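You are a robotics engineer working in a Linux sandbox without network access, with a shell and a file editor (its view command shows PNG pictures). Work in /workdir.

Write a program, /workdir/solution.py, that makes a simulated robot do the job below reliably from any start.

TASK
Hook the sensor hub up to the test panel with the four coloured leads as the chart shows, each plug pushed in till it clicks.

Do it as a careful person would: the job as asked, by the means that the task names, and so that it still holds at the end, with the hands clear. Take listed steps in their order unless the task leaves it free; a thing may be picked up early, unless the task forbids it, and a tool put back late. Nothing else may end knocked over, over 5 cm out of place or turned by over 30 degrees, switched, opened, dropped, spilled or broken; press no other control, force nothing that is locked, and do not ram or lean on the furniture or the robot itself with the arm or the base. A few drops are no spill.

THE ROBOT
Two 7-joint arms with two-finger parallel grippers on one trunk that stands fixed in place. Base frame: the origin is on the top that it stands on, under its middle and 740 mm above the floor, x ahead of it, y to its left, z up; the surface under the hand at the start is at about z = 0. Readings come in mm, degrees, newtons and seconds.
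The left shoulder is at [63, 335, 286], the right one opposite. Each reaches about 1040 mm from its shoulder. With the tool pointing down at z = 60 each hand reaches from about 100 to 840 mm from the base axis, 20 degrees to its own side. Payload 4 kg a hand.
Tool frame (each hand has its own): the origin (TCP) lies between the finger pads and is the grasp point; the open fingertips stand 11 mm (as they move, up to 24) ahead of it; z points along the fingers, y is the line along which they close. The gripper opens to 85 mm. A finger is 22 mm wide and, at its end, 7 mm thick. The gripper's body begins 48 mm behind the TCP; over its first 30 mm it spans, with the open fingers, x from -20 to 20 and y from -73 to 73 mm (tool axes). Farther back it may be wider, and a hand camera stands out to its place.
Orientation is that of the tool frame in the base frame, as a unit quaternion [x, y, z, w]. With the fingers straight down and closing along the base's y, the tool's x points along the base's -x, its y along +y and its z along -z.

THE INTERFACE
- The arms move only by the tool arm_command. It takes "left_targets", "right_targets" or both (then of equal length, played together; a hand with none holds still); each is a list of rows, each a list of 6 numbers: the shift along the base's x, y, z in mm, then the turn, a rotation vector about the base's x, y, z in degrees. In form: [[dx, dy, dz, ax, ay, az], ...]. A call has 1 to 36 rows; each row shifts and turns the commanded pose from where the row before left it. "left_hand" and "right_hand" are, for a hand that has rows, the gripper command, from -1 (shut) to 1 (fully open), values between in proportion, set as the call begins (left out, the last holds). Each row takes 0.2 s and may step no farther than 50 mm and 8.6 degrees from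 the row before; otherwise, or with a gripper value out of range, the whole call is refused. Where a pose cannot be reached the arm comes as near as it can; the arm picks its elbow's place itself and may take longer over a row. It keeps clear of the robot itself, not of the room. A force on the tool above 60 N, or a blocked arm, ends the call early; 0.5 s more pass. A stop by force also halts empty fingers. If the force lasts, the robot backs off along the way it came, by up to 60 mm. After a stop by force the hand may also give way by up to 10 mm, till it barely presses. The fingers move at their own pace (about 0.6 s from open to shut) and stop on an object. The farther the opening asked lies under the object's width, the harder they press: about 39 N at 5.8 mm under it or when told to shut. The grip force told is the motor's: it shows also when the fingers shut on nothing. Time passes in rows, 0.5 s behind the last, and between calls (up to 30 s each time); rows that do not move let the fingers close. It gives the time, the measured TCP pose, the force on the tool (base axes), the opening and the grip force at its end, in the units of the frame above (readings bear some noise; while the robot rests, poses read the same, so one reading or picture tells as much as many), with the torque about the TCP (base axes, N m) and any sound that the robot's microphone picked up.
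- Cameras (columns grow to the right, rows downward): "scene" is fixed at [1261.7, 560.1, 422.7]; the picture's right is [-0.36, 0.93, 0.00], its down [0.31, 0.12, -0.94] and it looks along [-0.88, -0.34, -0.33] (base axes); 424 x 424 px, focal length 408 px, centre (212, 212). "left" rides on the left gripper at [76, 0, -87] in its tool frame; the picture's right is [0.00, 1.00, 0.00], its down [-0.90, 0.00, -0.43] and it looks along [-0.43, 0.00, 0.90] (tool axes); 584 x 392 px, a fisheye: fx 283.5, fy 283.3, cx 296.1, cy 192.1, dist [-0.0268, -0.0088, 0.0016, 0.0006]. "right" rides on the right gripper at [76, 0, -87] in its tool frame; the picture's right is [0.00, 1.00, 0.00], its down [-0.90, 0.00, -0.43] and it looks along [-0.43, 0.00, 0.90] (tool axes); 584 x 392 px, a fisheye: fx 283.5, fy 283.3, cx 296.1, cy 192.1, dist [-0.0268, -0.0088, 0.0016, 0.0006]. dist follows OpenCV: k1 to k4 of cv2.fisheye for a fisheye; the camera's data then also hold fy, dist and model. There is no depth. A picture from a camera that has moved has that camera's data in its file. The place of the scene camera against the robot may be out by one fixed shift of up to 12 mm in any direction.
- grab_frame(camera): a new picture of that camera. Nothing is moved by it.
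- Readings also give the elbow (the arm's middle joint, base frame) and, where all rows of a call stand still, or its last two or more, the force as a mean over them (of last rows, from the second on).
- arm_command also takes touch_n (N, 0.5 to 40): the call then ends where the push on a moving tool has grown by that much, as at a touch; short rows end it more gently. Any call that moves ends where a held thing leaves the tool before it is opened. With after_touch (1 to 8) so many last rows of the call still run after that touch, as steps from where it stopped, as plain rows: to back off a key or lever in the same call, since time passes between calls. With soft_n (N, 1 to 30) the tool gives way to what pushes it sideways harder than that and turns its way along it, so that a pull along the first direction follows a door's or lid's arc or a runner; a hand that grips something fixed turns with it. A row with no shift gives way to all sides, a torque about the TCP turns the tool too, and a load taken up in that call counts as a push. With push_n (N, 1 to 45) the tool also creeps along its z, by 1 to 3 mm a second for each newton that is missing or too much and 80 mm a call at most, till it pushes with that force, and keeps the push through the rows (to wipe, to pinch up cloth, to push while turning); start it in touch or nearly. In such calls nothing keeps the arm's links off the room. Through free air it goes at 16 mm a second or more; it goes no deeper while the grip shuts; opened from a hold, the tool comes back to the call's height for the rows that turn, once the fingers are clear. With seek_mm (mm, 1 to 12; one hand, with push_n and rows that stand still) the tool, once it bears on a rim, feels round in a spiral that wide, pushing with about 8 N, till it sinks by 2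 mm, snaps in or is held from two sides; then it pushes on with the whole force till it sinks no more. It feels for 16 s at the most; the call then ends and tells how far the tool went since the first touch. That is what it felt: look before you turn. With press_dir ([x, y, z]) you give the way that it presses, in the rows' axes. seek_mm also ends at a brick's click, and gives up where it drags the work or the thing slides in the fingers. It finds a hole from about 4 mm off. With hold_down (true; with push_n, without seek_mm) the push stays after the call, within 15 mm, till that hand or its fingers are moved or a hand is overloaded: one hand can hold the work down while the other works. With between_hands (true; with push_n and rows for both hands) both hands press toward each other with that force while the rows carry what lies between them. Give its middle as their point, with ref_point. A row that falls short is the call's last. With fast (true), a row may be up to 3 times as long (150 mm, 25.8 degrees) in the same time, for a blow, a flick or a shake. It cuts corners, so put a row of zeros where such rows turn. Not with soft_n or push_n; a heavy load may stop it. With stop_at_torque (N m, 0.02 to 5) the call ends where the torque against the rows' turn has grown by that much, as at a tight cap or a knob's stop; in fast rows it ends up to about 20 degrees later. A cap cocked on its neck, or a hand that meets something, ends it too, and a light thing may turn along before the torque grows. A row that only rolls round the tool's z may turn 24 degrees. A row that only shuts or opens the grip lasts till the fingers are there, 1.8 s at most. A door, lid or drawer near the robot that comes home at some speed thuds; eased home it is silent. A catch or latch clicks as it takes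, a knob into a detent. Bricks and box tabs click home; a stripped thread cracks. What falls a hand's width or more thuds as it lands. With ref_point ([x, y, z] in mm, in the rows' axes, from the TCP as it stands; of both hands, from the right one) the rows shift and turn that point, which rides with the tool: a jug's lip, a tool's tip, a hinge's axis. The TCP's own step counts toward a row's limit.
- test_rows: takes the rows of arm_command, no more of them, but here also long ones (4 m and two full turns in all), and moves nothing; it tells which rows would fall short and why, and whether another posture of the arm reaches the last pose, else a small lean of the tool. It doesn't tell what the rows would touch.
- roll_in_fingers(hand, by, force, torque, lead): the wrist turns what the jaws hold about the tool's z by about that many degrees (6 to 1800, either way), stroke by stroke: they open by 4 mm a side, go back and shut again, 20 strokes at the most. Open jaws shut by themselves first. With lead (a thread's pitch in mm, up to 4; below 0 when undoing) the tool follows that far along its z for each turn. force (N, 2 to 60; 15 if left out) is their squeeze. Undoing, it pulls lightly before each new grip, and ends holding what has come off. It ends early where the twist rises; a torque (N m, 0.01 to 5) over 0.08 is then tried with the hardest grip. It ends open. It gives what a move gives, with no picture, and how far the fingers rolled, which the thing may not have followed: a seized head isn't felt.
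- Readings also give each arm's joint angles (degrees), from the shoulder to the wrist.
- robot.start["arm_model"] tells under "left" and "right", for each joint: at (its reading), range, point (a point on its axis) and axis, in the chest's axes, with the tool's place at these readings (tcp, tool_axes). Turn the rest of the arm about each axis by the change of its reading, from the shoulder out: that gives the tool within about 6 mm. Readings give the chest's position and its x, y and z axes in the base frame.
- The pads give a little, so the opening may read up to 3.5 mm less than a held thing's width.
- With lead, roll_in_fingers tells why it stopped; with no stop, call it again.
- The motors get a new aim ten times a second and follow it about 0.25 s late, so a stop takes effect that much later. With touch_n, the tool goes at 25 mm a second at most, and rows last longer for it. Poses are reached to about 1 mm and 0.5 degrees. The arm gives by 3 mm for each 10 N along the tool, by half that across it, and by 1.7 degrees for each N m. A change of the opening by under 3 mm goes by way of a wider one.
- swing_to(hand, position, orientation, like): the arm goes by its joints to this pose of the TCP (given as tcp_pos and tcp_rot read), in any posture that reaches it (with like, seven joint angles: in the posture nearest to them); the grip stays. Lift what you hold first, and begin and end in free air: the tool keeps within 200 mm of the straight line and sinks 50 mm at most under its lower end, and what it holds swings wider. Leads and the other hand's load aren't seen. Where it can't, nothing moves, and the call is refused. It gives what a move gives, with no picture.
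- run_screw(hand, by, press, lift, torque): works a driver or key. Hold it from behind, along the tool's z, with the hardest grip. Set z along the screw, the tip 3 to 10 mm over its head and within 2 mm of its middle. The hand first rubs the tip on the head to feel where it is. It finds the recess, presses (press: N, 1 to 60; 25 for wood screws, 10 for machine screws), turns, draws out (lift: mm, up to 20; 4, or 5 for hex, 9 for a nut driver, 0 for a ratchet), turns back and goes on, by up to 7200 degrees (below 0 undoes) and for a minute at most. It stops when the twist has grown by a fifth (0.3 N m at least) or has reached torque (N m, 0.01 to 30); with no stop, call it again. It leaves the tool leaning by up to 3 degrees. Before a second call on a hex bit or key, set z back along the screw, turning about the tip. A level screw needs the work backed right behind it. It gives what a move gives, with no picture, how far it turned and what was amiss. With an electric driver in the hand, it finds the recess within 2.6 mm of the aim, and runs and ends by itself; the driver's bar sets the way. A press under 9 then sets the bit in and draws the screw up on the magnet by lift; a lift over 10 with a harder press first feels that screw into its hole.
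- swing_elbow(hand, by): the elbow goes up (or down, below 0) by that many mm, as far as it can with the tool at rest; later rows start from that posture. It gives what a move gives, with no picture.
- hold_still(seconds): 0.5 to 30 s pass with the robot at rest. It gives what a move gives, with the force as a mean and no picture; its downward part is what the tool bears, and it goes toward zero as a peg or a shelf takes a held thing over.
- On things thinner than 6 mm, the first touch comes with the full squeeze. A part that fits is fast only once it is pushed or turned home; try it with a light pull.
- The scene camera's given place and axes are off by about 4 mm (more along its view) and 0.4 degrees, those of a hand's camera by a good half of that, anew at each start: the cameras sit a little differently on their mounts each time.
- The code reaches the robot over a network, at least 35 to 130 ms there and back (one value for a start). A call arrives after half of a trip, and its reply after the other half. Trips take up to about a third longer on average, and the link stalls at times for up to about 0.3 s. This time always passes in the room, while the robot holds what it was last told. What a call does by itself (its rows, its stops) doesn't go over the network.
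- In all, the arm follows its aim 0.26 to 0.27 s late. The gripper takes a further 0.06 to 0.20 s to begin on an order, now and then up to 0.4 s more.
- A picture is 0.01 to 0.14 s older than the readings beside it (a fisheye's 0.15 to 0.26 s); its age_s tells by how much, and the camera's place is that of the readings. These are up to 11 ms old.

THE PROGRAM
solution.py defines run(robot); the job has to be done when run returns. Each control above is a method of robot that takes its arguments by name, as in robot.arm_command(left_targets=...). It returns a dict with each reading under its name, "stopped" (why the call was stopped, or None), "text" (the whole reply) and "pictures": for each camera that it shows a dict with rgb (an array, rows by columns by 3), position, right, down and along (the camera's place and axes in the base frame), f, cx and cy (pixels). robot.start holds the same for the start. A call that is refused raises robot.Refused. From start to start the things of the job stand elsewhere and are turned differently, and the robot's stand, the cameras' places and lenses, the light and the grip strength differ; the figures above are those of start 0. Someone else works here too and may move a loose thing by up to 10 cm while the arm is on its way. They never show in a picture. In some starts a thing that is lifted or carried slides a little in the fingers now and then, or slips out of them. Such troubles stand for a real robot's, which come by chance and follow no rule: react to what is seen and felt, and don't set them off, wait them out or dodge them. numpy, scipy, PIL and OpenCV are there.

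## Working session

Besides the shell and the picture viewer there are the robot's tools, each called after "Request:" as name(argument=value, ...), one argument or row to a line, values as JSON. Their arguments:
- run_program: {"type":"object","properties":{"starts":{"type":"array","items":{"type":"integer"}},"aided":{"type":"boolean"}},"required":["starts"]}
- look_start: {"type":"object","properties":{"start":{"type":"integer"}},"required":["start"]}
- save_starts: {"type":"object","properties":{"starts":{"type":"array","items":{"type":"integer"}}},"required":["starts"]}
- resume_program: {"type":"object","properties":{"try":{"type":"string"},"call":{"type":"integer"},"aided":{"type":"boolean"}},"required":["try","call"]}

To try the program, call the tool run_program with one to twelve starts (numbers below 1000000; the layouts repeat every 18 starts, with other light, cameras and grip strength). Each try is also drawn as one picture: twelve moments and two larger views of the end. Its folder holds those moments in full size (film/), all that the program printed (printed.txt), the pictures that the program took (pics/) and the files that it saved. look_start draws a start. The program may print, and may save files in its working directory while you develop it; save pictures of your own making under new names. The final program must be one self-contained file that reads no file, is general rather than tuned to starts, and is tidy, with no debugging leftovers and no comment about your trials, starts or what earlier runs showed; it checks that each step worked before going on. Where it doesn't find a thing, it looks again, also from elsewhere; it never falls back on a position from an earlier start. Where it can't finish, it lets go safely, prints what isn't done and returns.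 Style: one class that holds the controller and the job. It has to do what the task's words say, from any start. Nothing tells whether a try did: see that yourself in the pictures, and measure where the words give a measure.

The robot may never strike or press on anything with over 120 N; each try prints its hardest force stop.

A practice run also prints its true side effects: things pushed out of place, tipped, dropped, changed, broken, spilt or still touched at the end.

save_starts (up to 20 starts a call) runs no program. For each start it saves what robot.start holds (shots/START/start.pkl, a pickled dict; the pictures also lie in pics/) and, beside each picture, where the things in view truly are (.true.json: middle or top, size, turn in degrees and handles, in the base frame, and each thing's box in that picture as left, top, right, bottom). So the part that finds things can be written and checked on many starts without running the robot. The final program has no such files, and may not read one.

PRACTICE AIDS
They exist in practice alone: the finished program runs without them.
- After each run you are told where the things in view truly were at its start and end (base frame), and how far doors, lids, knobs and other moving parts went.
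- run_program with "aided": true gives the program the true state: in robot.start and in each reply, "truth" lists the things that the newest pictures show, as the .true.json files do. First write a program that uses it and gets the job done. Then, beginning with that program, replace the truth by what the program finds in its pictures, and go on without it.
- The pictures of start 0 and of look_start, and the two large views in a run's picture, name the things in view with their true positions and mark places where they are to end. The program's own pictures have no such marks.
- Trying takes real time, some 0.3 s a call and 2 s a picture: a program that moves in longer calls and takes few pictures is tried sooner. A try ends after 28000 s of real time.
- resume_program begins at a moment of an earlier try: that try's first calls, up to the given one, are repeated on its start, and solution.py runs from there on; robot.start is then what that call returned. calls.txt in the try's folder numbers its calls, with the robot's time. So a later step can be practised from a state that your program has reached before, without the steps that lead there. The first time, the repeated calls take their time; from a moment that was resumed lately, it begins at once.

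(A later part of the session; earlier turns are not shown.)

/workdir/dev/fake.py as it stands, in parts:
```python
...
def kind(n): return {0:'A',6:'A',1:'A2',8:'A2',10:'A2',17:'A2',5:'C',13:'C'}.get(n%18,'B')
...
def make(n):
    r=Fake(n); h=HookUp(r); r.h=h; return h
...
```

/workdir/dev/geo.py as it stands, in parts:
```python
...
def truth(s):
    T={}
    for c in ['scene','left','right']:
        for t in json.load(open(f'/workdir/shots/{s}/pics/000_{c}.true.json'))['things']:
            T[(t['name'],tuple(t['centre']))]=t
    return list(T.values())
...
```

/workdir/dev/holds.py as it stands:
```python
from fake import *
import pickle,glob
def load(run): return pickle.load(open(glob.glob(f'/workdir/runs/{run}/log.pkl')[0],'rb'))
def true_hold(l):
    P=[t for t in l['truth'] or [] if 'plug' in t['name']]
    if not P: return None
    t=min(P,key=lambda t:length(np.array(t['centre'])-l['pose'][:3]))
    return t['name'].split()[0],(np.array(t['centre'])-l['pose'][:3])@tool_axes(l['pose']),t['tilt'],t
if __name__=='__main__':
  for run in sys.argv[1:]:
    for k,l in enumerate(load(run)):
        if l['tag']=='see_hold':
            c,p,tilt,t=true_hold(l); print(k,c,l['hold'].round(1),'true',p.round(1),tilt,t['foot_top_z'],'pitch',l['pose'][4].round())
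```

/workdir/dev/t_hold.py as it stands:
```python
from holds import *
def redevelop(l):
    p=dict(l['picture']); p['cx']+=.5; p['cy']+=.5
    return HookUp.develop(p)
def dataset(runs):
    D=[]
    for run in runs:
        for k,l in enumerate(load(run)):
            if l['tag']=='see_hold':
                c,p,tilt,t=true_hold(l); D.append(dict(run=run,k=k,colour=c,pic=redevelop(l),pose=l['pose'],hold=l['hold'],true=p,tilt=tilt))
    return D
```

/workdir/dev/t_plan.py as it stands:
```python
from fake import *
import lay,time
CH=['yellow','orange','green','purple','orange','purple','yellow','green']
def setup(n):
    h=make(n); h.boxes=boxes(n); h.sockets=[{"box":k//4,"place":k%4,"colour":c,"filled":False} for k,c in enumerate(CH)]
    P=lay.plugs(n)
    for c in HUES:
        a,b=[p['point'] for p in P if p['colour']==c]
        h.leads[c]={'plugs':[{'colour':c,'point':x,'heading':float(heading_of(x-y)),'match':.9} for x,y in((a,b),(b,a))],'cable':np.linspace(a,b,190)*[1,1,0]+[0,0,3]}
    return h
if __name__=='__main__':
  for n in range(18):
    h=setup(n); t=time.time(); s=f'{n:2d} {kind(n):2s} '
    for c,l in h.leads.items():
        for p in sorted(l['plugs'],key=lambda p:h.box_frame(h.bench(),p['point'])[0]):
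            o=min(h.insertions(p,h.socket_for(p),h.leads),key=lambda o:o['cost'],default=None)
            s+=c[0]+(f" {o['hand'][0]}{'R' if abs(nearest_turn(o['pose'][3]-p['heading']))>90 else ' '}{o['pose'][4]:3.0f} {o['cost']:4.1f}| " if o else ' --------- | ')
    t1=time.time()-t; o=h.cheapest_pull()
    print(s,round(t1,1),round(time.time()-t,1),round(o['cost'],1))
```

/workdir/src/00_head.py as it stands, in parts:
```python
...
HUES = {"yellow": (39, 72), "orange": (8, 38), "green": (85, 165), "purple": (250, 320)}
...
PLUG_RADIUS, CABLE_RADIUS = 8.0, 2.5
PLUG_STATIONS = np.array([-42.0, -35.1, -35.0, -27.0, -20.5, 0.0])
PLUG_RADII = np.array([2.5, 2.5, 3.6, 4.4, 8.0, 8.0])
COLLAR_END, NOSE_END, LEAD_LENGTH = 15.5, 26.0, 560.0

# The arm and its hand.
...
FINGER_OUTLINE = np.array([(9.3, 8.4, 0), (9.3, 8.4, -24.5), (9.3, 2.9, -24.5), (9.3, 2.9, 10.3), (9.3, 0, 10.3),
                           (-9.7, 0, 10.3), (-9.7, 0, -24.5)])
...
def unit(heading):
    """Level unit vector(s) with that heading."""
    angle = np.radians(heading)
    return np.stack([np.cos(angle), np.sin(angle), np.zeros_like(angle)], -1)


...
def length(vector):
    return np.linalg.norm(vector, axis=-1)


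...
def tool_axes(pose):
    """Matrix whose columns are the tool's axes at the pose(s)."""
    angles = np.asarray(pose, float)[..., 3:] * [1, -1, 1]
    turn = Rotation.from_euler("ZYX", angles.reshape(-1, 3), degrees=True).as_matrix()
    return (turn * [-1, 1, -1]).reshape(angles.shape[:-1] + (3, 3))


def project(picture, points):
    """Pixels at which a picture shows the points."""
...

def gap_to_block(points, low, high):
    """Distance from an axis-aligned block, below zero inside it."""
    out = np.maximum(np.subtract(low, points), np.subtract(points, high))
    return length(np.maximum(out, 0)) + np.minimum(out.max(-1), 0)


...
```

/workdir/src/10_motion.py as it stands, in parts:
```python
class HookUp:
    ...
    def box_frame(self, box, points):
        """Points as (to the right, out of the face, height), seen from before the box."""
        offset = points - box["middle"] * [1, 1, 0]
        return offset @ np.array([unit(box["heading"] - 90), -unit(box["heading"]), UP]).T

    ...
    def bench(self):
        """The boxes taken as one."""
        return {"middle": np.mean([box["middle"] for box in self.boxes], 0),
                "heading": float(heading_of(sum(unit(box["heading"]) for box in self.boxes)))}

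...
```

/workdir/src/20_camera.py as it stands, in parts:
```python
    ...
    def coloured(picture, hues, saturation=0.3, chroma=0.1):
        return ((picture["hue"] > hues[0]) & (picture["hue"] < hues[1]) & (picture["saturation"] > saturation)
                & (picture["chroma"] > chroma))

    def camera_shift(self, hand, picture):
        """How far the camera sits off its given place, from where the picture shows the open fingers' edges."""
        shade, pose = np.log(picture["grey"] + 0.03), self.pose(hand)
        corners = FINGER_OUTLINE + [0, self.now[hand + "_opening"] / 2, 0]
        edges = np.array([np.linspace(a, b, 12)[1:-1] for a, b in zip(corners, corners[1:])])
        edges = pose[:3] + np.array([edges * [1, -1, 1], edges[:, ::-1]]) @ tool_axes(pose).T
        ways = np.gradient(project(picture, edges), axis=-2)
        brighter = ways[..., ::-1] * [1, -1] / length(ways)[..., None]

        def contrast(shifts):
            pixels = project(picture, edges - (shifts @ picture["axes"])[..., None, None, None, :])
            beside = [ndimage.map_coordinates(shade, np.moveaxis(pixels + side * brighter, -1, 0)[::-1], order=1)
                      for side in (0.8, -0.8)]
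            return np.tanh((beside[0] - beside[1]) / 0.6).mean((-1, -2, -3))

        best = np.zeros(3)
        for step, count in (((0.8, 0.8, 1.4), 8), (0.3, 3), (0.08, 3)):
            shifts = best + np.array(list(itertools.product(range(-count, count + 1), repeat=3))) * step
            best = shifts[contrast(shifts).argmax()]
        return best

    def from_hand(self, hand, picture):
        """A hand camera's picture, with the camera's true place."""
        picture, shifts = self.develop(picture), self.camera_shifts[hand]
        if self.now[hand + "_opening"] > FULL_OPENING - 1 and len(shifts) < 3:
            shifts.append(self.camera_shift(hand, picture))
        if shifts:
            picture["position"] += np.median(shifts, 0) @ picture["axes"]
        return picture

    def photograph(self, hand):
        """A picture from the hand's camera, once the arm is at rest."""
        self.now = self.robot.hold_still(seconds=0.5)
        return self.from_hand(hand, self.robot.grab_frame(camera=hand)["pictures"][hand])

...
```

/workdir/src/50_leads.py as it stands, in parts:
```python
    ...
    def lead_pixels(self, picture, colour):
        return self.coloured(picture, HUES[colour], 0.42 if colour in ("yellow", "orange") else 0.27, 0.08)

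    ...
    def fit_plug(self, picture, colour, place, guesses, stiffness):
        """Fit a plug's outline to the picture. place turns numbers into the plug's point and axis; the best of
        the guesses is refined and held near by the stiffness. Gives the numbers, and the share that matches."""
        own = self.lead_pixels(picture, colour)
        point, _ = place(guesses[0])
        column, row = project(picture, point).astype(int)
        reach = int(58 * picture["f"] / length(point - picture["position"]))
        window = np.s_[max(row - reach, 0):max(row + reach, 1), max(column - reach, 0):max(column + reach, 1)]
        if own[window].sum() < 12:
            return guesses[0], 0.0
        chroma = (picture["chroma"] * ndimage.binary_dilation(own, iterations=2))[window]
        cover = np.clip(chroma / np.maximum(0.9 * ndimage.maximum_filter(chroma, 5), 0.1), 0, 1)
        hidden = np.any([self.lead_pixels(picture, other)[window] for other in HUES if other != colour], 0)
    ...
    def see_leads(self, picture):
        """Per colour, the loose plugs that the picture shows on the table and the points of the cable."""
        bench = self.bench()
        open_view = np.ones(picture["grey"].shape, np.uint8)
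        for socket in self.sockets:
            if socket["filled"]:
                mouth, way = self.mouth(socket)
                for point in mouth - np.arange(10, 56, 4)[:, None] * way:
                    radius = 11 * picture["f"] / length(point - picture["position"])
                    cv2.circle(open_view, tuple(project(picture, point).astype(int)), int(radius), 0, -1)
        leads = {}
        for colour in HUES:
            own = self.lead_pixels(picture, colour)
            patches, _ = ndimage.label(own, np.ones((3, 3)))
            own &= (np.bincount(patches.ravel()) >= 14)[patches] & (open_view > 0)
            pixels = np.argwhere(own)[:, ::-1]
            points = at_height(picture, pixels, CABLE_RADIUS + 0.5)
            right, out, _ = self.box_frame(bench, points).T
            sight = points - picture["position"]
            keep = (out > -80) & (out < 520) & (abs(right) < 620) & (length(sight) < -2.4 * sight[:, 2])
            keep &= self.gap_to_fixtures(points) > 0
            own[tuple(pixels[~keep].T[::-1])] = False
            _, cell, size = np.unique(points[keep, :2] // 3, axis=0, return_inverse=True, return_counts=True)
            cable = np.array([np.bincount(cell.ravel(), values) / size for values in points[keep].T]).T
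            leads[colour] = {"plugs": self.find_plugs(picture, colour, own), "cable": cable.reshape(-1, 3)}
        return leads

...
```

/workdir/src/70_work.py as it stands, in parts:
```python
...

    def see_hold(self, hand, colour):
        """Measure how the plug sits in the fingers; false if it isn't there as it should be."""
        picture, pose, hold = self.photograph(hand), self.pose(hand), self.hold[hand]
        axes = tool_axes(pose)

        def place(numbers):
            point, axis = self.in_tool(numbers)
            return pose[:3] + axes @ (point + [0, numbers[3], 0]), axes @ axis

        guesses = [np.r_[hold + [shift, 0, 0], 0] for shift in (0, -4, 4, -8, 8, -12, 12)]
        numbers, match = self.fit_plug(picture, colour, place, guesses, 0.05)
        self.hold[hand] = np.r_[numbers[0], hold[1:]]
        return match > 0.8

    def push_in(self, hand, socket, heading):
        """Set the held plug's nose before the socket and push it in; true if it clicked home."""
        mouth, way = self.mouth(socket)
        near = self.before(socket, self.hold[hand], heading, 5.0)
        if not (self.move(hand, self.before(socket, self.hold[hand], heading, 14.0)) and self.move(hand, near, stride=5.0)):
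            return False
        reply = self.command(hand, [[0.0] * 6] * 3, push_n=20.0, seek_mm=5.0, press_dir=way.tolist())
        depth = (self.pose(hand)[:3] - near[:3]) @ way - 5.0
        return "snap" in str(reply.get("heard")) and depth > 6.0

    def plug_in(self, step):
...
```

View /workdir/runs/010_start0/film.png

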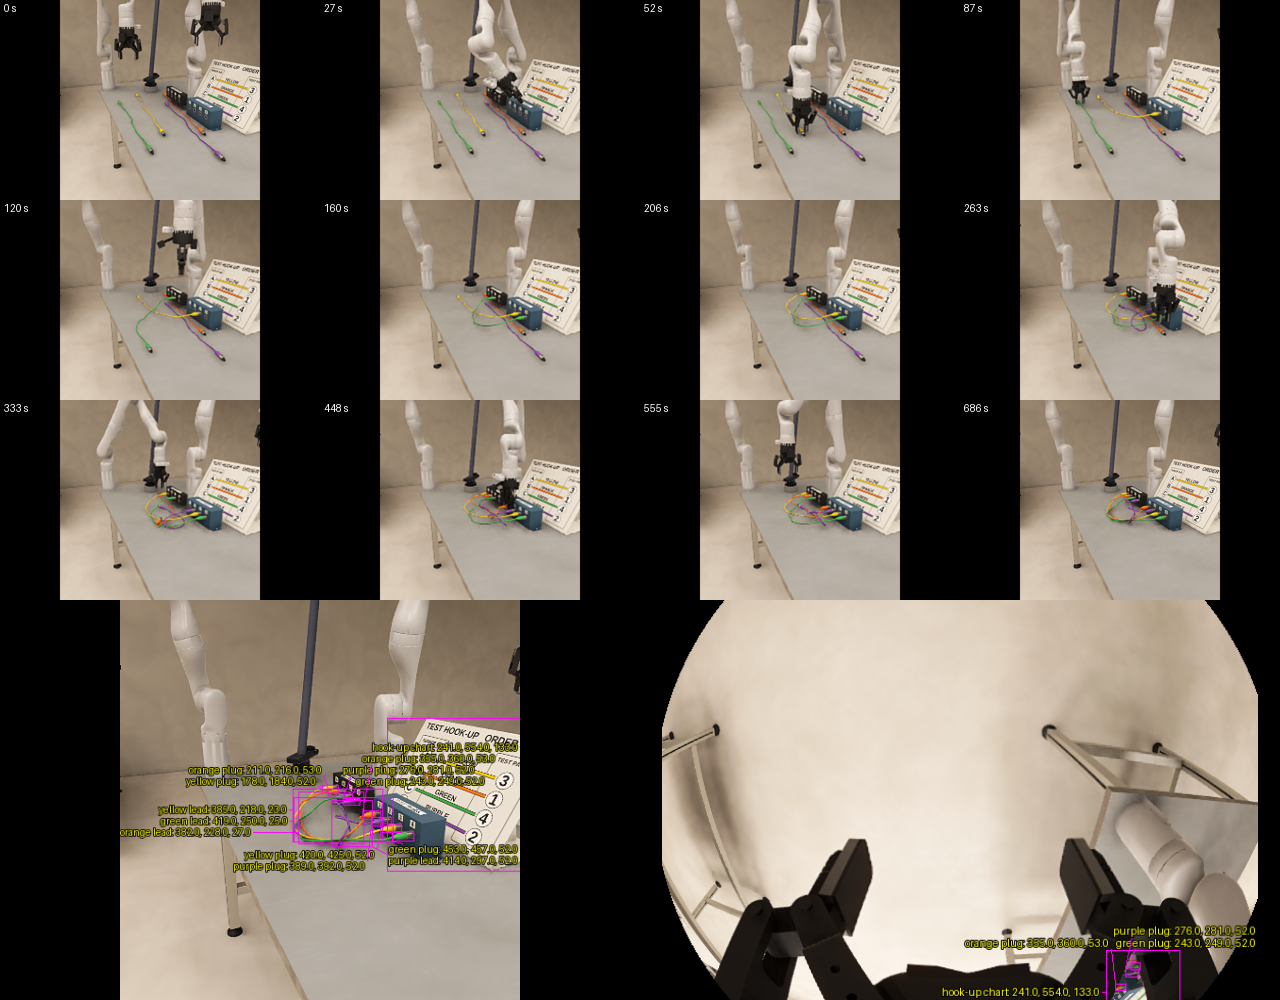

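View /workdir/v/lay.png

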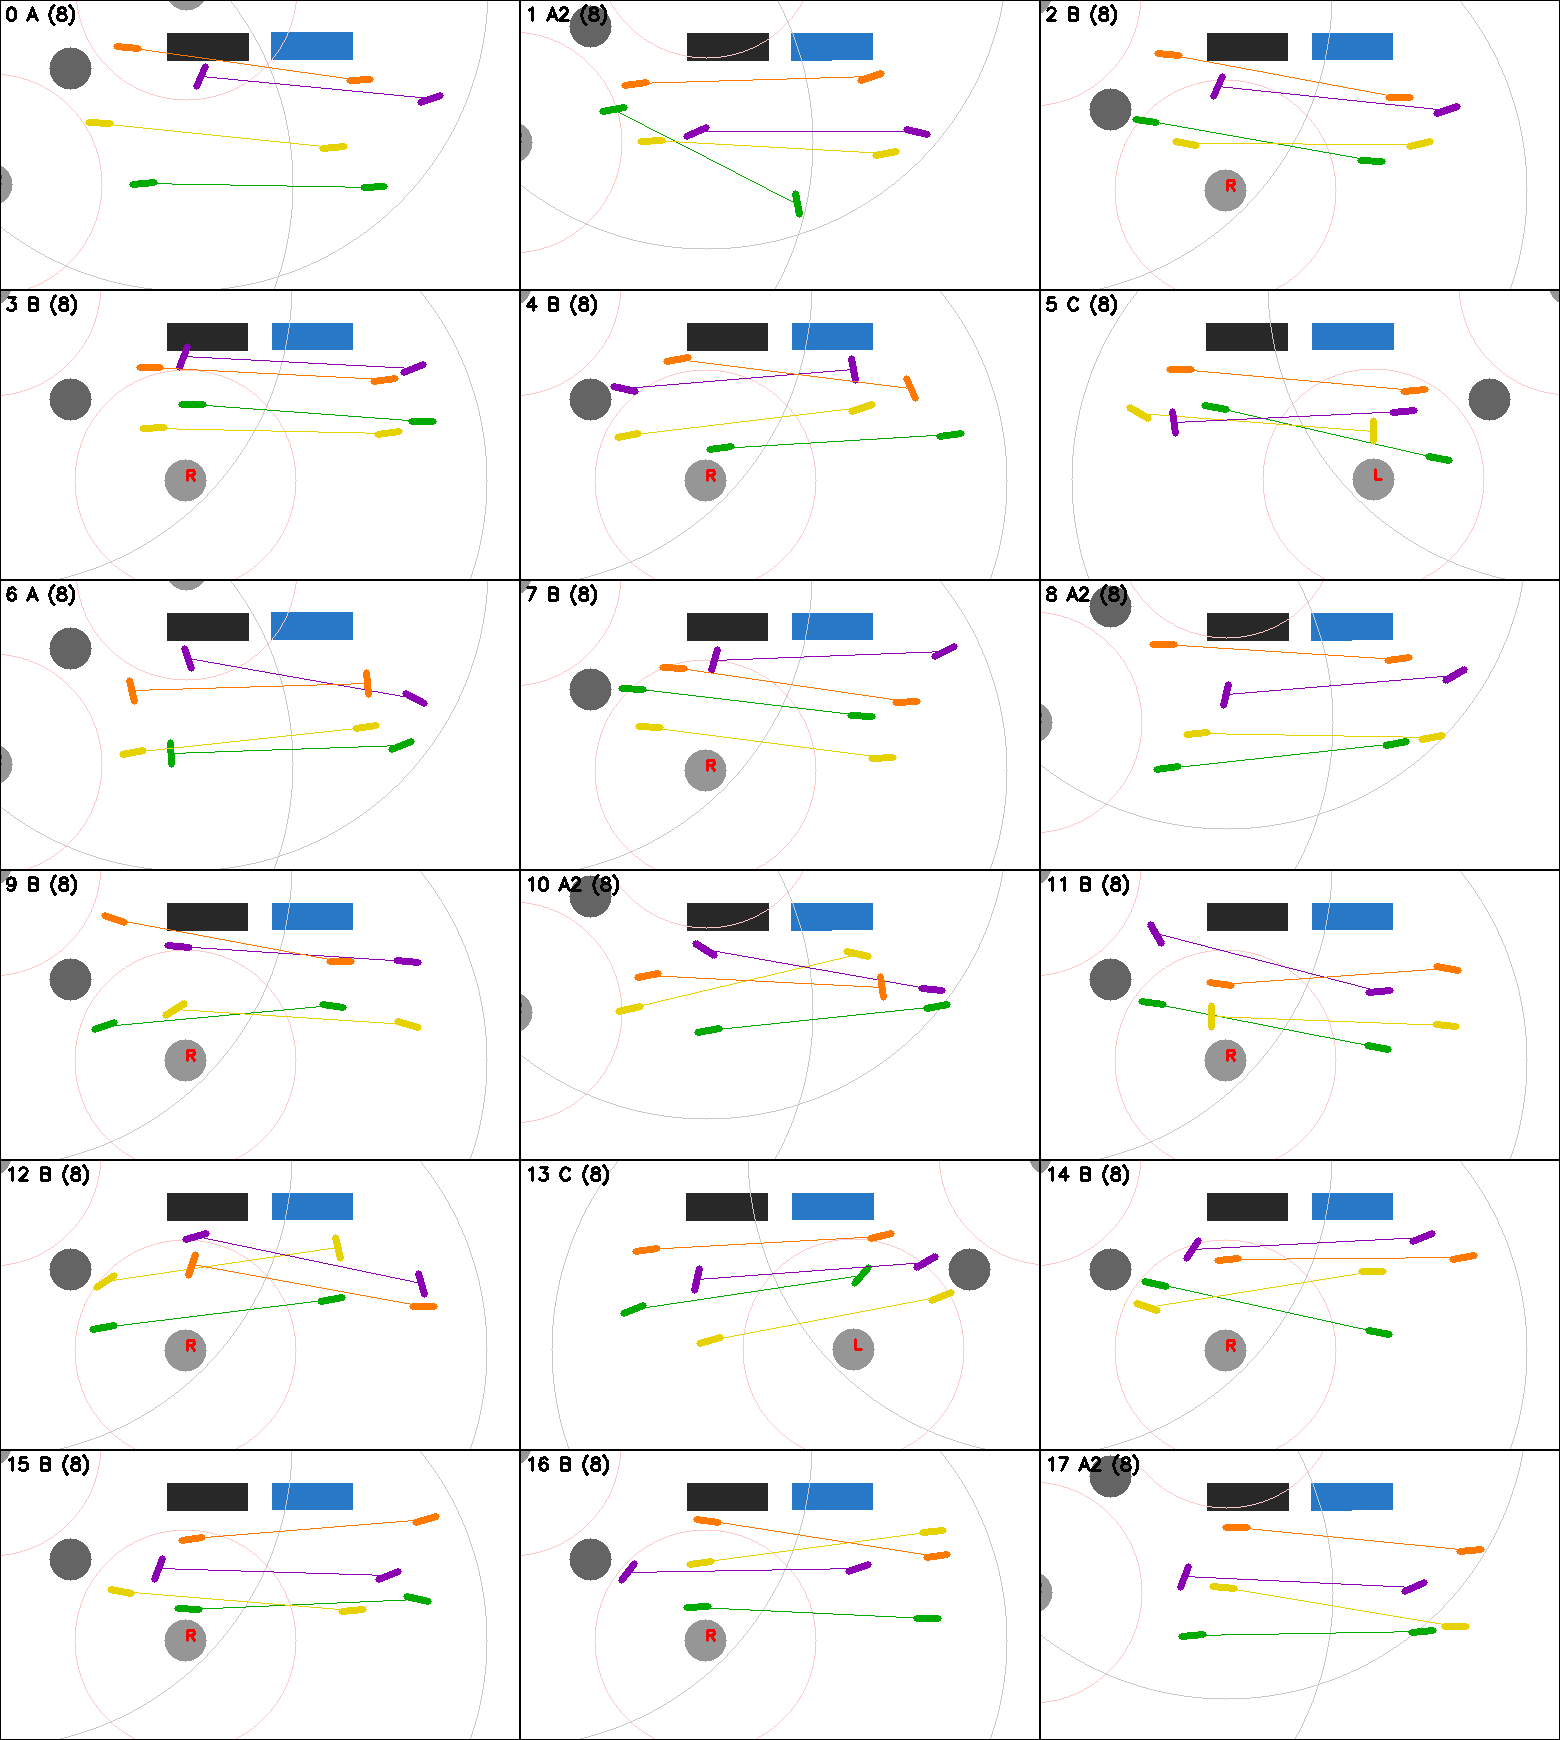

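```bash
cd /workdir/dev && python3 t_plan.py && python3 - <<'E'
from t_plan import *
for n in range(18):
    h=setup(n)
    print(n,kind(n),' | '.join(c[0]+' '+' '.join(str(h.box_frame(h.bench(),p['point'])[:2].round().astype(int).tolist()) for p in sorted(l['plugs'],key=lambda p:h.box_frame(h.bench(),p['point'])[0])) for c,l in h.leads.items()))
E
```

```text
 0 A  y r   0  1.4| y l   0  0.8| o --------- | o l   0  3.0| g r   0  1.2| g l   0  1.2| p --------- | p l   0  1.7|  0.3 10.0 0.3
 1 A2 y l   0  4.7| y l   0  1.1| o l   0  1.2| o --------- | g l   0  1.4| g l   0  0.5| p l   0  0.8| p l   0  1.3|  0.4 9.5 0.3
 2 B  y --------- | y rR  0  1.5| o l   0  1.3| o rR  0  4.7| g l  15  2.1| g rR  0  1.1| p --------- | p rR  0  1.6|  0.3 6.4 0.3
 3 B  y --------- | y rR  0  1.5| o l   0  1.0| o rR  0  1.4| g l   0  0.7| g rR  0  1.8| p --------- | p rR  0  1.6|  0.3 9.0 0.3
 4 B  y l   0  1.4| y rR  0  1.1| o --------- | o rR  0  1.4| g --------- | g rR  0  1.9| p --------- | p --------- |  0.3 7.4 0.3
 5 C  y lR  0  1.7| y --------- | o lR  0  1.3| o r   0  1.0| g lR  0  1.1| g r -15  3.2| p lR  0  5.0| p r   0  1.0|  0.3 4.6 0.6
 6 A  y r   0  1.3| y l   0  1.0| o r   0  1.1| o l   0  4.5| g r   0  4.5| g l   0  1.4| p --------- | p l   0  1.6|  0.4 8.0 0.3
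 7 B  y l -15  3.1| y rR  0  1.4| o l   0  1.9| o rR  0  1.5| g l  15  2.3| g rR  0  1.1| p --------- | p rR  0  1.6|  0.3 9.3 0.3
 8 A2 y l   0  1.0| y l   0  1.6| o l   0  1.1| o --------- | g l   0  1.4| g l   0  4.5| p l   0  0.7| p l   0  1.3|  0.4 10.1 0.3
 9 B  y --------- | y rR  0  1.7| o l   0  1.8| o rR  0  5.0| g l   0  1.5| g rR  0  1.1| p --------- | p rR  0  1.5|  0.3 4.0 0.3
10 A2 y l   0  1.4| y --------- | o l   0  1.2| o l   0  4.4| g l   0  0.8| g l   0  2.1| p --------- | p l   0  1.3|  0.4 7.5 0.3
11 B  y --------- | y rR  0  1.7| o l   0  0.8| o rR  0  1.6| g l   0  1.3| g rR  0  1.2| p l   0  1.2| p rR  0  1.1|  0.3 6.6 0.3
12 B  y l  15  2.3| y --------- | o l   0  4.1| o rR  0  1.8| g l   0  1.5| g rR  0  1.1| p --------- | p rR  0  1.7|  0.3 7.2 0.3
13 C  y lR  0  1.1| y r  15  2.2| o lR  0  1.4| o --------- | g lR  0  1.7| g r   0  4.3| p lR  0  1.1| p --------- |  0.3 8.6 0.3
14 B  y l   0  1.4| y rR  0  1.0| o l   0  0.7| o rR  0  1.7| g l   0  1.5| g rR  0  1.2| p l   0  0.9| p rR  0  1.3|  0.3 7.8 0.3
15 B  y l   0  1.3| y rR  0  4.8| o --------- | o rR  0  1.6| g --------- | g rR  0  1.8| p l   0  0.9| p rR  0  1.5|  0.3 6.2 0.5
16 B  y l   0  4.3| y rR  0  1.6| o --------- | o rR  0  1.7| g --------- | g rR  0  1.7| p l  15  2.1| p rR  0  1.1|  0.3 7.5 0.3
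17 A2 y l   0  4.3| y l  15  2.6| o --------- | o l   0  1.5| g l   0  1.2| g l  15  2.0| p l   0  1.1| p l   0  1.1|  0.3 10.5 0.3
0 A y [-382, 151] [175, 208] | o [-316, -30] [238, 48] | g [-277, 294] [271, 303] | p [-139, 39] [406, 93]
1 A2 y [-307, 192] [252, 223] | o [-344, 57] [216, 40] | g [-397, 118] [42, 343] | p [-199, 171] [326, 170]
2 B y [-272, 199] [286, 201] | o [-313, -13] [237, 88] | g [-367, 145] [170, 240] | p [-195, 64] [350, 119]
3 B y [-254, 187] [306, 198] | o [-262, 42] [297, 71] | g [-160, 129] [386, 171] | p [-181, 16] [366, 43]
4 B y [-362, 203] [195, 138] | o [-244, 22] [311, 92] | g [-142, 234] [405, 201] | p [-370, 92] [174, 47]
5 C y [-383, 151] [176, 193] | o [-284, 47] [274, 97] | g [-202, 138] [331, 259] | p [-300, 172] [247, 146]
6 A y [-303, 268] [252, 208] | o [-304, 121] [256, 104] | g [-212, 270] [336, 251] | p [-171, 44] [369, 139]
7 B y [-311, 208] [244, 281] | o [-253, 66] [301, 147] | g [-350, 116] [193, 180] | p [-156, 49] [392, 28]
8 A2 y [-245, 223] [315, 233] | o [-325, 11] [234, 46] | g [-316, 305] [229, 246] | p [-176, 131] [370, 84]
9 B y [-202, 189] [352, 226] | o [-346, -25] [193, 75] | g [-370, 229] [173, 180] | p [-193, 40] [351, 75]
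10 A2 y [-359, 187] [185, 57] | o [-315, 108] [243, 136] | g [-170, 240] [374, 182] | p [-178, 47] [362, 141]
11 B y [-212, 206] [347, 227] | o [-189, 129] [351, 92] | g [-351, 175] [186, 279] | p [-343, 9] [189, 146]
12 B y [-369, 147] [186, 66] | o [-162, 107] [390, 206] | g [-372, 255] [171, 189] | p [-152, 39] [384, 152]
13 C y [-166, 287] [385, 183] | o [-318, 71] [240, 38] | g [-348, 213] [194, 131] | p [-197, 142] [348, 101]
14 B y [-364, 207] [172, 124] | o [-172, 94] [389, 89] | g [-344, 152] [188, 268] | p [-256, 69] [292, 41]
15 B y [-331, 194] [221, 239] | o [-162, 69] [396, 23] | g [-171, 236] [375, 212] | p [-242, 140] [306, 156]
16 B y [-190, 125] [364, 52] | o [-173, 26] [374, 110] | g [-196, 231] [352, 258] | p [-361, 148] [187, 139]
17 A2 y [-182, 185] [370, 278] | o [-151, 41] [407, 97] | g [-256, 300] [291, 290] | p [-275, 159] [273, 184]
```

```bash
cd /workdir/dev && cat > t_fringe.py <<'E'
from t_hold import *
ims=[]
for run in sys.argv[1:]:
  for k,l in enumerate(load(run)):
    if l['tag']!='hover': continue
    p=redevelop(l); h=make(0)
    y,o=h.lead_pixels(p,'yellow'),h.lead_pixels(p,'orange')
    thin=[m&~ndimage.binary_dilation(ndimage.binary_opening(m,np.ones((3,3)))) for m in (y,o)]
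    w=np.s_[60:290,196:396]
    if max(t[w].sum() for t in thin)>25:
        im=p['rgb'][...,::-1].copy(); im2=im.copy(); im2[y]=(0,255,255); im2[o]=(0,0,255)
        ims.append(np.hstack([im[w],im2[w]]))
print(len(ims)); ims=ims[:6]
while len(ims)%3: ims.append(ims[0]*0)
cv2.imwrite('/workdir/v/z.png',np.vstack([np.hstack(ims[i:i+3]) for i in range(0,len(ims),3)]))
E
python3 t_fringe.py 010_start0 010_start14; grep -h "pinch" ../runs/010_*/log.txt | awk '{print $5,$6}' | tr '\n' ';'; python3 -c "
import geo
for t in geo.truth(0)[:6]: print({k:v for k,v in t.items() if k!='box'})"
```

```text
13
True 15.80;True 16.10;True 15.80;True 16.50;True 16.00;True 16.00;True 16.20;True 16.10;True 15.80;True 16.30;False 27.40;True 3.90;True 16.50;True 16.00;True 16.40;True 16.10;True 16.60;True 15.90;True 16.30;True 16.20;True 16.40;True 3.50;True 16.50;True 15.90;False 28.00;False 28.00;False 28.20;True 16.30;True 16.40;False 27.60;True 16.20;False 28.60;True 3.60;False 28.00;True 16.60;{'name': 'green lead', 'centre': [512.0, 121.0, 3.0], 'corners': [[339.0, -48.0, 8.0], [339.0, -48.0, 8.0], [687.0, 289.0, 8.0], [687.0, 289.0, 8.0]], 'top_z': 8.0}
{'name': 'green plug', 'centre': [316.0, -70.0, 8.0], 'size': [16.0, 16.0, 52.0], 'yaw': 138.0, 'tilt': 90, 'foot_top_z': [0.0, 16.0]}
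{'name': 'green plug', 'centre': [710.0, 311.0, 8.0], 'size': [16.0, 16.0, 52.0], 'yaw': 138.0, 'tilt': 90, 'foot_top_z': [0.0, 16.0]}
{'name': 'yellow lead', 'centre': [358.0, 133.0, 3.0], 'corners': [[165.0, -23.0, 8.0], [165.0, -23.0, 8.0], [550.0, 290.0, 8.0], [550.0, 290.0, 8.0]], 'top_z': 8.0}
{'name': 'yellow plug', 'centre': [140.0, -43.0, 8.0], 'size': [16.0, 16.0, 52.0], 'yaw': 133.0, 'tilt': 90, 'foot_top_z': [0.0, 16.0]}
{'name': 'yellow plug', 'centre': [575.0, 310.0, 8.0], 'size': [16.0, 16.0, 52.0], 'yaw': 139.0, 'tilt': 90, 'foot_top_z': [0.0, 16.0]}
```

View /workdir/v/z.png

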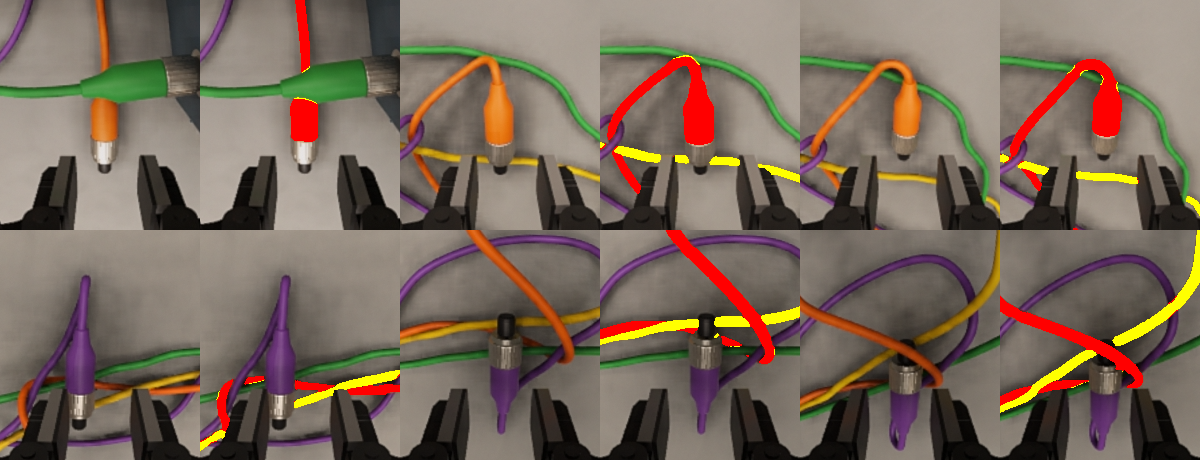

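```bash
cd /workdir && cp -r src /tmp/src_v1 && python3 - <<'E'
import re
def sub(f,a,b):
    s=open('src/'+f).read(); assert s.count(a)==1,(f,a,s.count(a)); open('src/'+f,'w').write(s.replace(a,b))
def cut(f,a,b,new):
    s=open('src/'+f).read(); i=s.index(a); j=s.index(b,i) if b else len(s); open('src/'+f,'w').write(s[:i]+new+s[j:])

sub('00_head.py','''PLUG_STATIONS = np.array([-42.0, -35.1, -35.0, -27.0, -20.5, 0.0])
PLUG_RADII = np.array([2.5, 2.5, 3.6, 4.4, 8.0, 8.0])
COLLAR_END, NOSE_END, LEAD_LENGTH = 15.5, 26.0, 560.0
''','''PLUG_STATIONS = np.array([-42.0, -33.6, -33.5, -26.5, -19.5, 0.0])
PLUG_RADII = np.array([2.5, 2.5, 3.5, 4.6, 8.0, 8.0])
COLLAR_END, NOSE_END, LEAD_LENGTH = 15.5, 26.0, 560.0
''')
sub('00_head.py','''def gap_to_block(''','''def both_sides(corners):
    """Edges (runs of points) from corner to corner, and their mirror images in y, all in the same sense."""
    edges = np.array([np.linspace(a, b, 12)[1:-1] for a, b in zip(corners, corners[1:])])
    return np.r_[edges * [1, -1, 1], edges[:, ::-1]]


def arc(along, radius, spread):
    """An edge that goes round the x axis, by so many degrees to each side of z."""
    angles = np.radians(np.linspace(-spread, spread, 10))
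    return np.c_[np.full(10, along), radius * np.sin(angles), radius * np.cos(angles)][None]


def contrast(picture, layer, edges):
    """How clearly a layer of the picture steps down across each edge, from -1 to 1."""
    pixels = project(picture, edges)
    ways = np.gradient(pixels, axis=-2)
    across = ways[..., ::-1] * [1, -1] / length(ways)[..., None]
    sides = [ndimage.map_coordinates(layer, np.moveaxis(pixels + side * across, -1, 0)[::-1], order=1) for side in (0.9, -0.9)]
    return np.tanh((sides[0] - sides[1]) / 0.7).mean(-1)


def grid_around(middle, steps, counts):
    """All points that lie up to so many steps from the middle, along each axis."""
    spans = [range(-count, count + 1) for count in np.broadcast_to(counts, len(middle))]
    return middle + np.array(list(itertools.product(*spans))) * steps


def climb(score, start, *stages):
    """The best point by a score, sought on one grid (steps, counts) after the other."""
    for stage in stages:
        points = grid_around(start, *stage)
        start = points[score(points).argmax()]
    return start


def gap_to_block(''')
cut('20_camera.py','''        corners = FINGER_OUTLINE''','''    def from_hand''','''        edges = pose[:3] + both_sides(FINGER_OUTLINE + [0, self.now[hand + "_opening"] / 2, 0]) @ tool_axes(pose).T
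        return climb(lambda shifts: contrast(picture, shade, edges - (shifts @ picture["axes"])[:, None, None]).mean(-1),
                     np.zeros(3), ((0.8, 0.8, 1.4), 8), (0.3, 3), (0.08, 3))

''')
sub('50_leads.py','''            own = self.lead_pixels(picture, colour)
            patches, _''','''            own = ndimage.binary_opening(self.lead_pixels(picture, colour), np.ones((thinnest, thinnest)))
            patches, _''')
sub('50_leads.py','''        leads = {}
        for colour in HUES:
            own =''','''        leads, thinnest = {}, int(1 + 1.6 * picture["f"] / picture["position"][2])
        for colour in HUES:
            own =''')
cut('70_work.py','''    def see_hold''','''    def push_in''','''    def see_hold(self, hand, colour):
        """Measure how the plug sits in the fingers, by its edges; tells how clearly they show, up to 1."""
        picture, pose, expected = self.photograph(hand), self.pose(hand), np.r_[self.hold[hand], 0.0]
        tint = np.log(1 + 4 * picture["chroma"] * self.coloured(picture, HUES[colour], 0.12, 0.015) / (picture["grey"] + 0.1))
        body = np.r_[both_sides([(-32, 3.65, 0), (-24.7, 5.6, 0), (-23.7, 6.2, 0)]), [arc(0, PLUG_RADIUS, 55)[0]] * 2]
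        reverse = abs(expected[2]) > 90
        front = np.r_[both_sides([(24, 4.25, 0), (18, 4.25, 0)]), arc(25.8, -3.8, 60)] if reverse else arc(16.3, 7.4, 30)
        outlines = ((tint, body), (np.log(picture["grey"] + 0.03), front))

        def score(holds):
            axis = unit(180 - holds[:, 2])[:, [0, 2, 1]]
            aside = np.broadcast_to([0.0, -1.0 if reverse else 1.0, 0.0], axis.shape)
            frames = np.stack([axis, aside, np.cross(axis, aside)], 1)[:, None]
            seen = [contrast(picture, layer, pose[:3] + (holds[:, None, None, [0, 3, 1]] + edges @ frames) @ tool_axes(pose).T)
                    for layer, edges in outlines]
            return np.concatenate(seen, -1).mean(-1) - 0.03 * length((holds - expected) / (6, 6, 8, 3))

        coarse = grid_around(expected - (0, 4, 0, 0), (1.5, 1.5, 5, 0), (11, 9, 6, 0))
        stages = [(np.array((0.5, 0.5, 1.5, 0.4)) * scale, 2) for scale in (1, 0.55, 0.3)]
        fits = np.array([climb(score, guess, *stages) for guess in coarse[np.argsort(-score(coarse))[:5]]])
        self.hold[hand] = fits[score(fits).argmax(), :3]
        return score(fits).max()

''')
E
dev/build.sh && cd dev && cat > t_see.py <<'E'
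from t_hold import *
import time
for d in dataset(sys.argv[1:]):
    h=make(0); h.photograph=lambda hand:d['pic']; h.pose=lambda hand:d['pose']; h.hold['left']=d['hold'].copy(); t=time.time()
    s=h.see_hold('left',d['colour']); e=h.hold['left']-[d['true'][0],d['true'][2],d['hold'][2]]
    print(d['k'],d['colour'][0],'R' if abs(d['hold'][2])>90 else ' ',e.round(1),d['tilt']-90,round(s,2),end=' || ')
print(round(time.time()-t,1))
E
python3 t_see.py 010_start0 010_start14; cat t_cal.py | head -30
```

```text
1165 solution.py
7 y   [ 1.  -0.6  1.1] 0 0.87 || 9 g   [-0.5  0.6 -0.2] 0 0.82 || 13 g   [ 1.1 -0.3  0.1] 0 0.8 || 15 y   [ 2.4 -2.3 -0.4] 1 0.8 || 19 p R [0.1 0.2 0. ] 0 0.83 || 26 o R [-0.   0.7 -1.9] 2 0.84 || 30 o   [ 0.3 -0.3 -0.7] 1 0.78 || 34 o R [ 0.4  1.7 -9.9] -10 0.77 || 38 o   [ 2.3 -1.4  6.5] -6 0.76 || 39 o   [ 1.6 -1.9 33. ] -45 0.45 || 43 o   [ 2.5 -1.7 -0.7] 1 0.81 || 63 p   [ 0.9  0.5 -5. ] 3 0.75 || 7 y R [ 0.1  0.4 -2.6] -1 0.87 || 9 o   [ 0.6 -0.1  0.4] 0 0.81 || 11 p   [-0.9  1.9 -1.1] 0 0.65 || 17 g R [-0.7  0.5 -0.7] -1 0.84 || 21 g   [-1.1  0.9  0.4] 0 0.82 || 25 p R [ 0.   0.4 -1.5] 0 0.7 || 29 o R [-0.6 -0.  -2.4] 0 0.82 || 42 p R [-17.   24.3 -13.5] 3 0.33 || 43 p R [-0.   0.2  0.3] 0 0.63 || 44 p R [ 0.5 -0.2  0.4] 0 0.67 || 61 p R [ -0.2  -0.3 -15.8] -16 0.75 || 69 p R [-2.   1.3  4.6] 8 0.73 || 83 p   [-0.1  0.5 -4.9] 5 0.76 || 87 g   [-0.1  0.2 -0.1] 0 0.82 || 93 y   [ 0.2 -0.3  0. ] 0 0.84 || 120 p   [-0.6  1.4 -1.3] 0 0.64 || 0.2
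from fake import *
import time
S=[];t=time.time()
for n in range(2):
    h=make(n)
    for c in HANDS: h.from_hand(c,h.robot.start['pictures'][c]); S.append(h.camera_shifts[c][-1])
S=np.array(S); print(S.mean(0).round(2),S.std(0).round(2),abs(S).max(0).round(1),(time.time()-t)/72)
import pickle,glob
for f in sorted(glob.glob('../runs/009*/log.pkl')):
    n=int(f.split('start')[1].split('/')[0]); h=make(n)
    for c in HANDS: h.from_hand(c,h.robot.start['pictures'][c]); print(n,c,h.camera_shifts[c][-1].round(2))
    labels=[]
    for tag,hand,p,pose,J,bx in pickle.load(open(f,'rb')):
        h.now=dict(h.now); h.now[hand+'_tcp_pos']=pose[:3]; h.now[hand+'_tcp_rot']=Rotation.from_matrix(tool_axes(pose)).as_quat(); h.now[hand+'_joint angles']=J
        p['position']=pose[:3]+tool_axes(pose)@CAMERA_PLACE; p=h.from_hand(hand,p); print(hand,h.camera_shifts[hand][-1].round(2),end=''); h.boxes=bx; t=time.time()
        if tag.startswith('box'):
            i=int(tag[3]); fit,b=h.find_face(p,bx[i],(-30,30),12,3); print('  ',tag,hand,h.camera_shifts[hand][-1].round(2),b['middle'].round(1),round(b['heading'],2),round(fit,3))
            right=unit(b['heading']-90); labels+=[sample(p, p["grey"], sheet(b["middle"] + o * right + LABEL_RISE * UP, right, -UP, 15, 14, 0.25)) for o in SOCKET_OFFSETS]
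        if tag=='chart': print('  ',h.read_chart(p,labels),round(time.time()-t,1))
        if tag.startswith('half'):
            T=[x for x in geo.truth(n) if 'plug' in x['name']]
            for c,l in h.see_leads(p).items():
                for q in l['plugs']:
                    e=min((q['point']-x['centre'] for x in T if x['name'].startswith(c)),key=length)
                    print('    ',c[0],'along %.1f side %.1f m %.2f r %d'%(e@unit(q['heading']),e@unit(q['heading']+90),q['match'],q['range']),end=';')
            print(round(time.time()-t,1))
```

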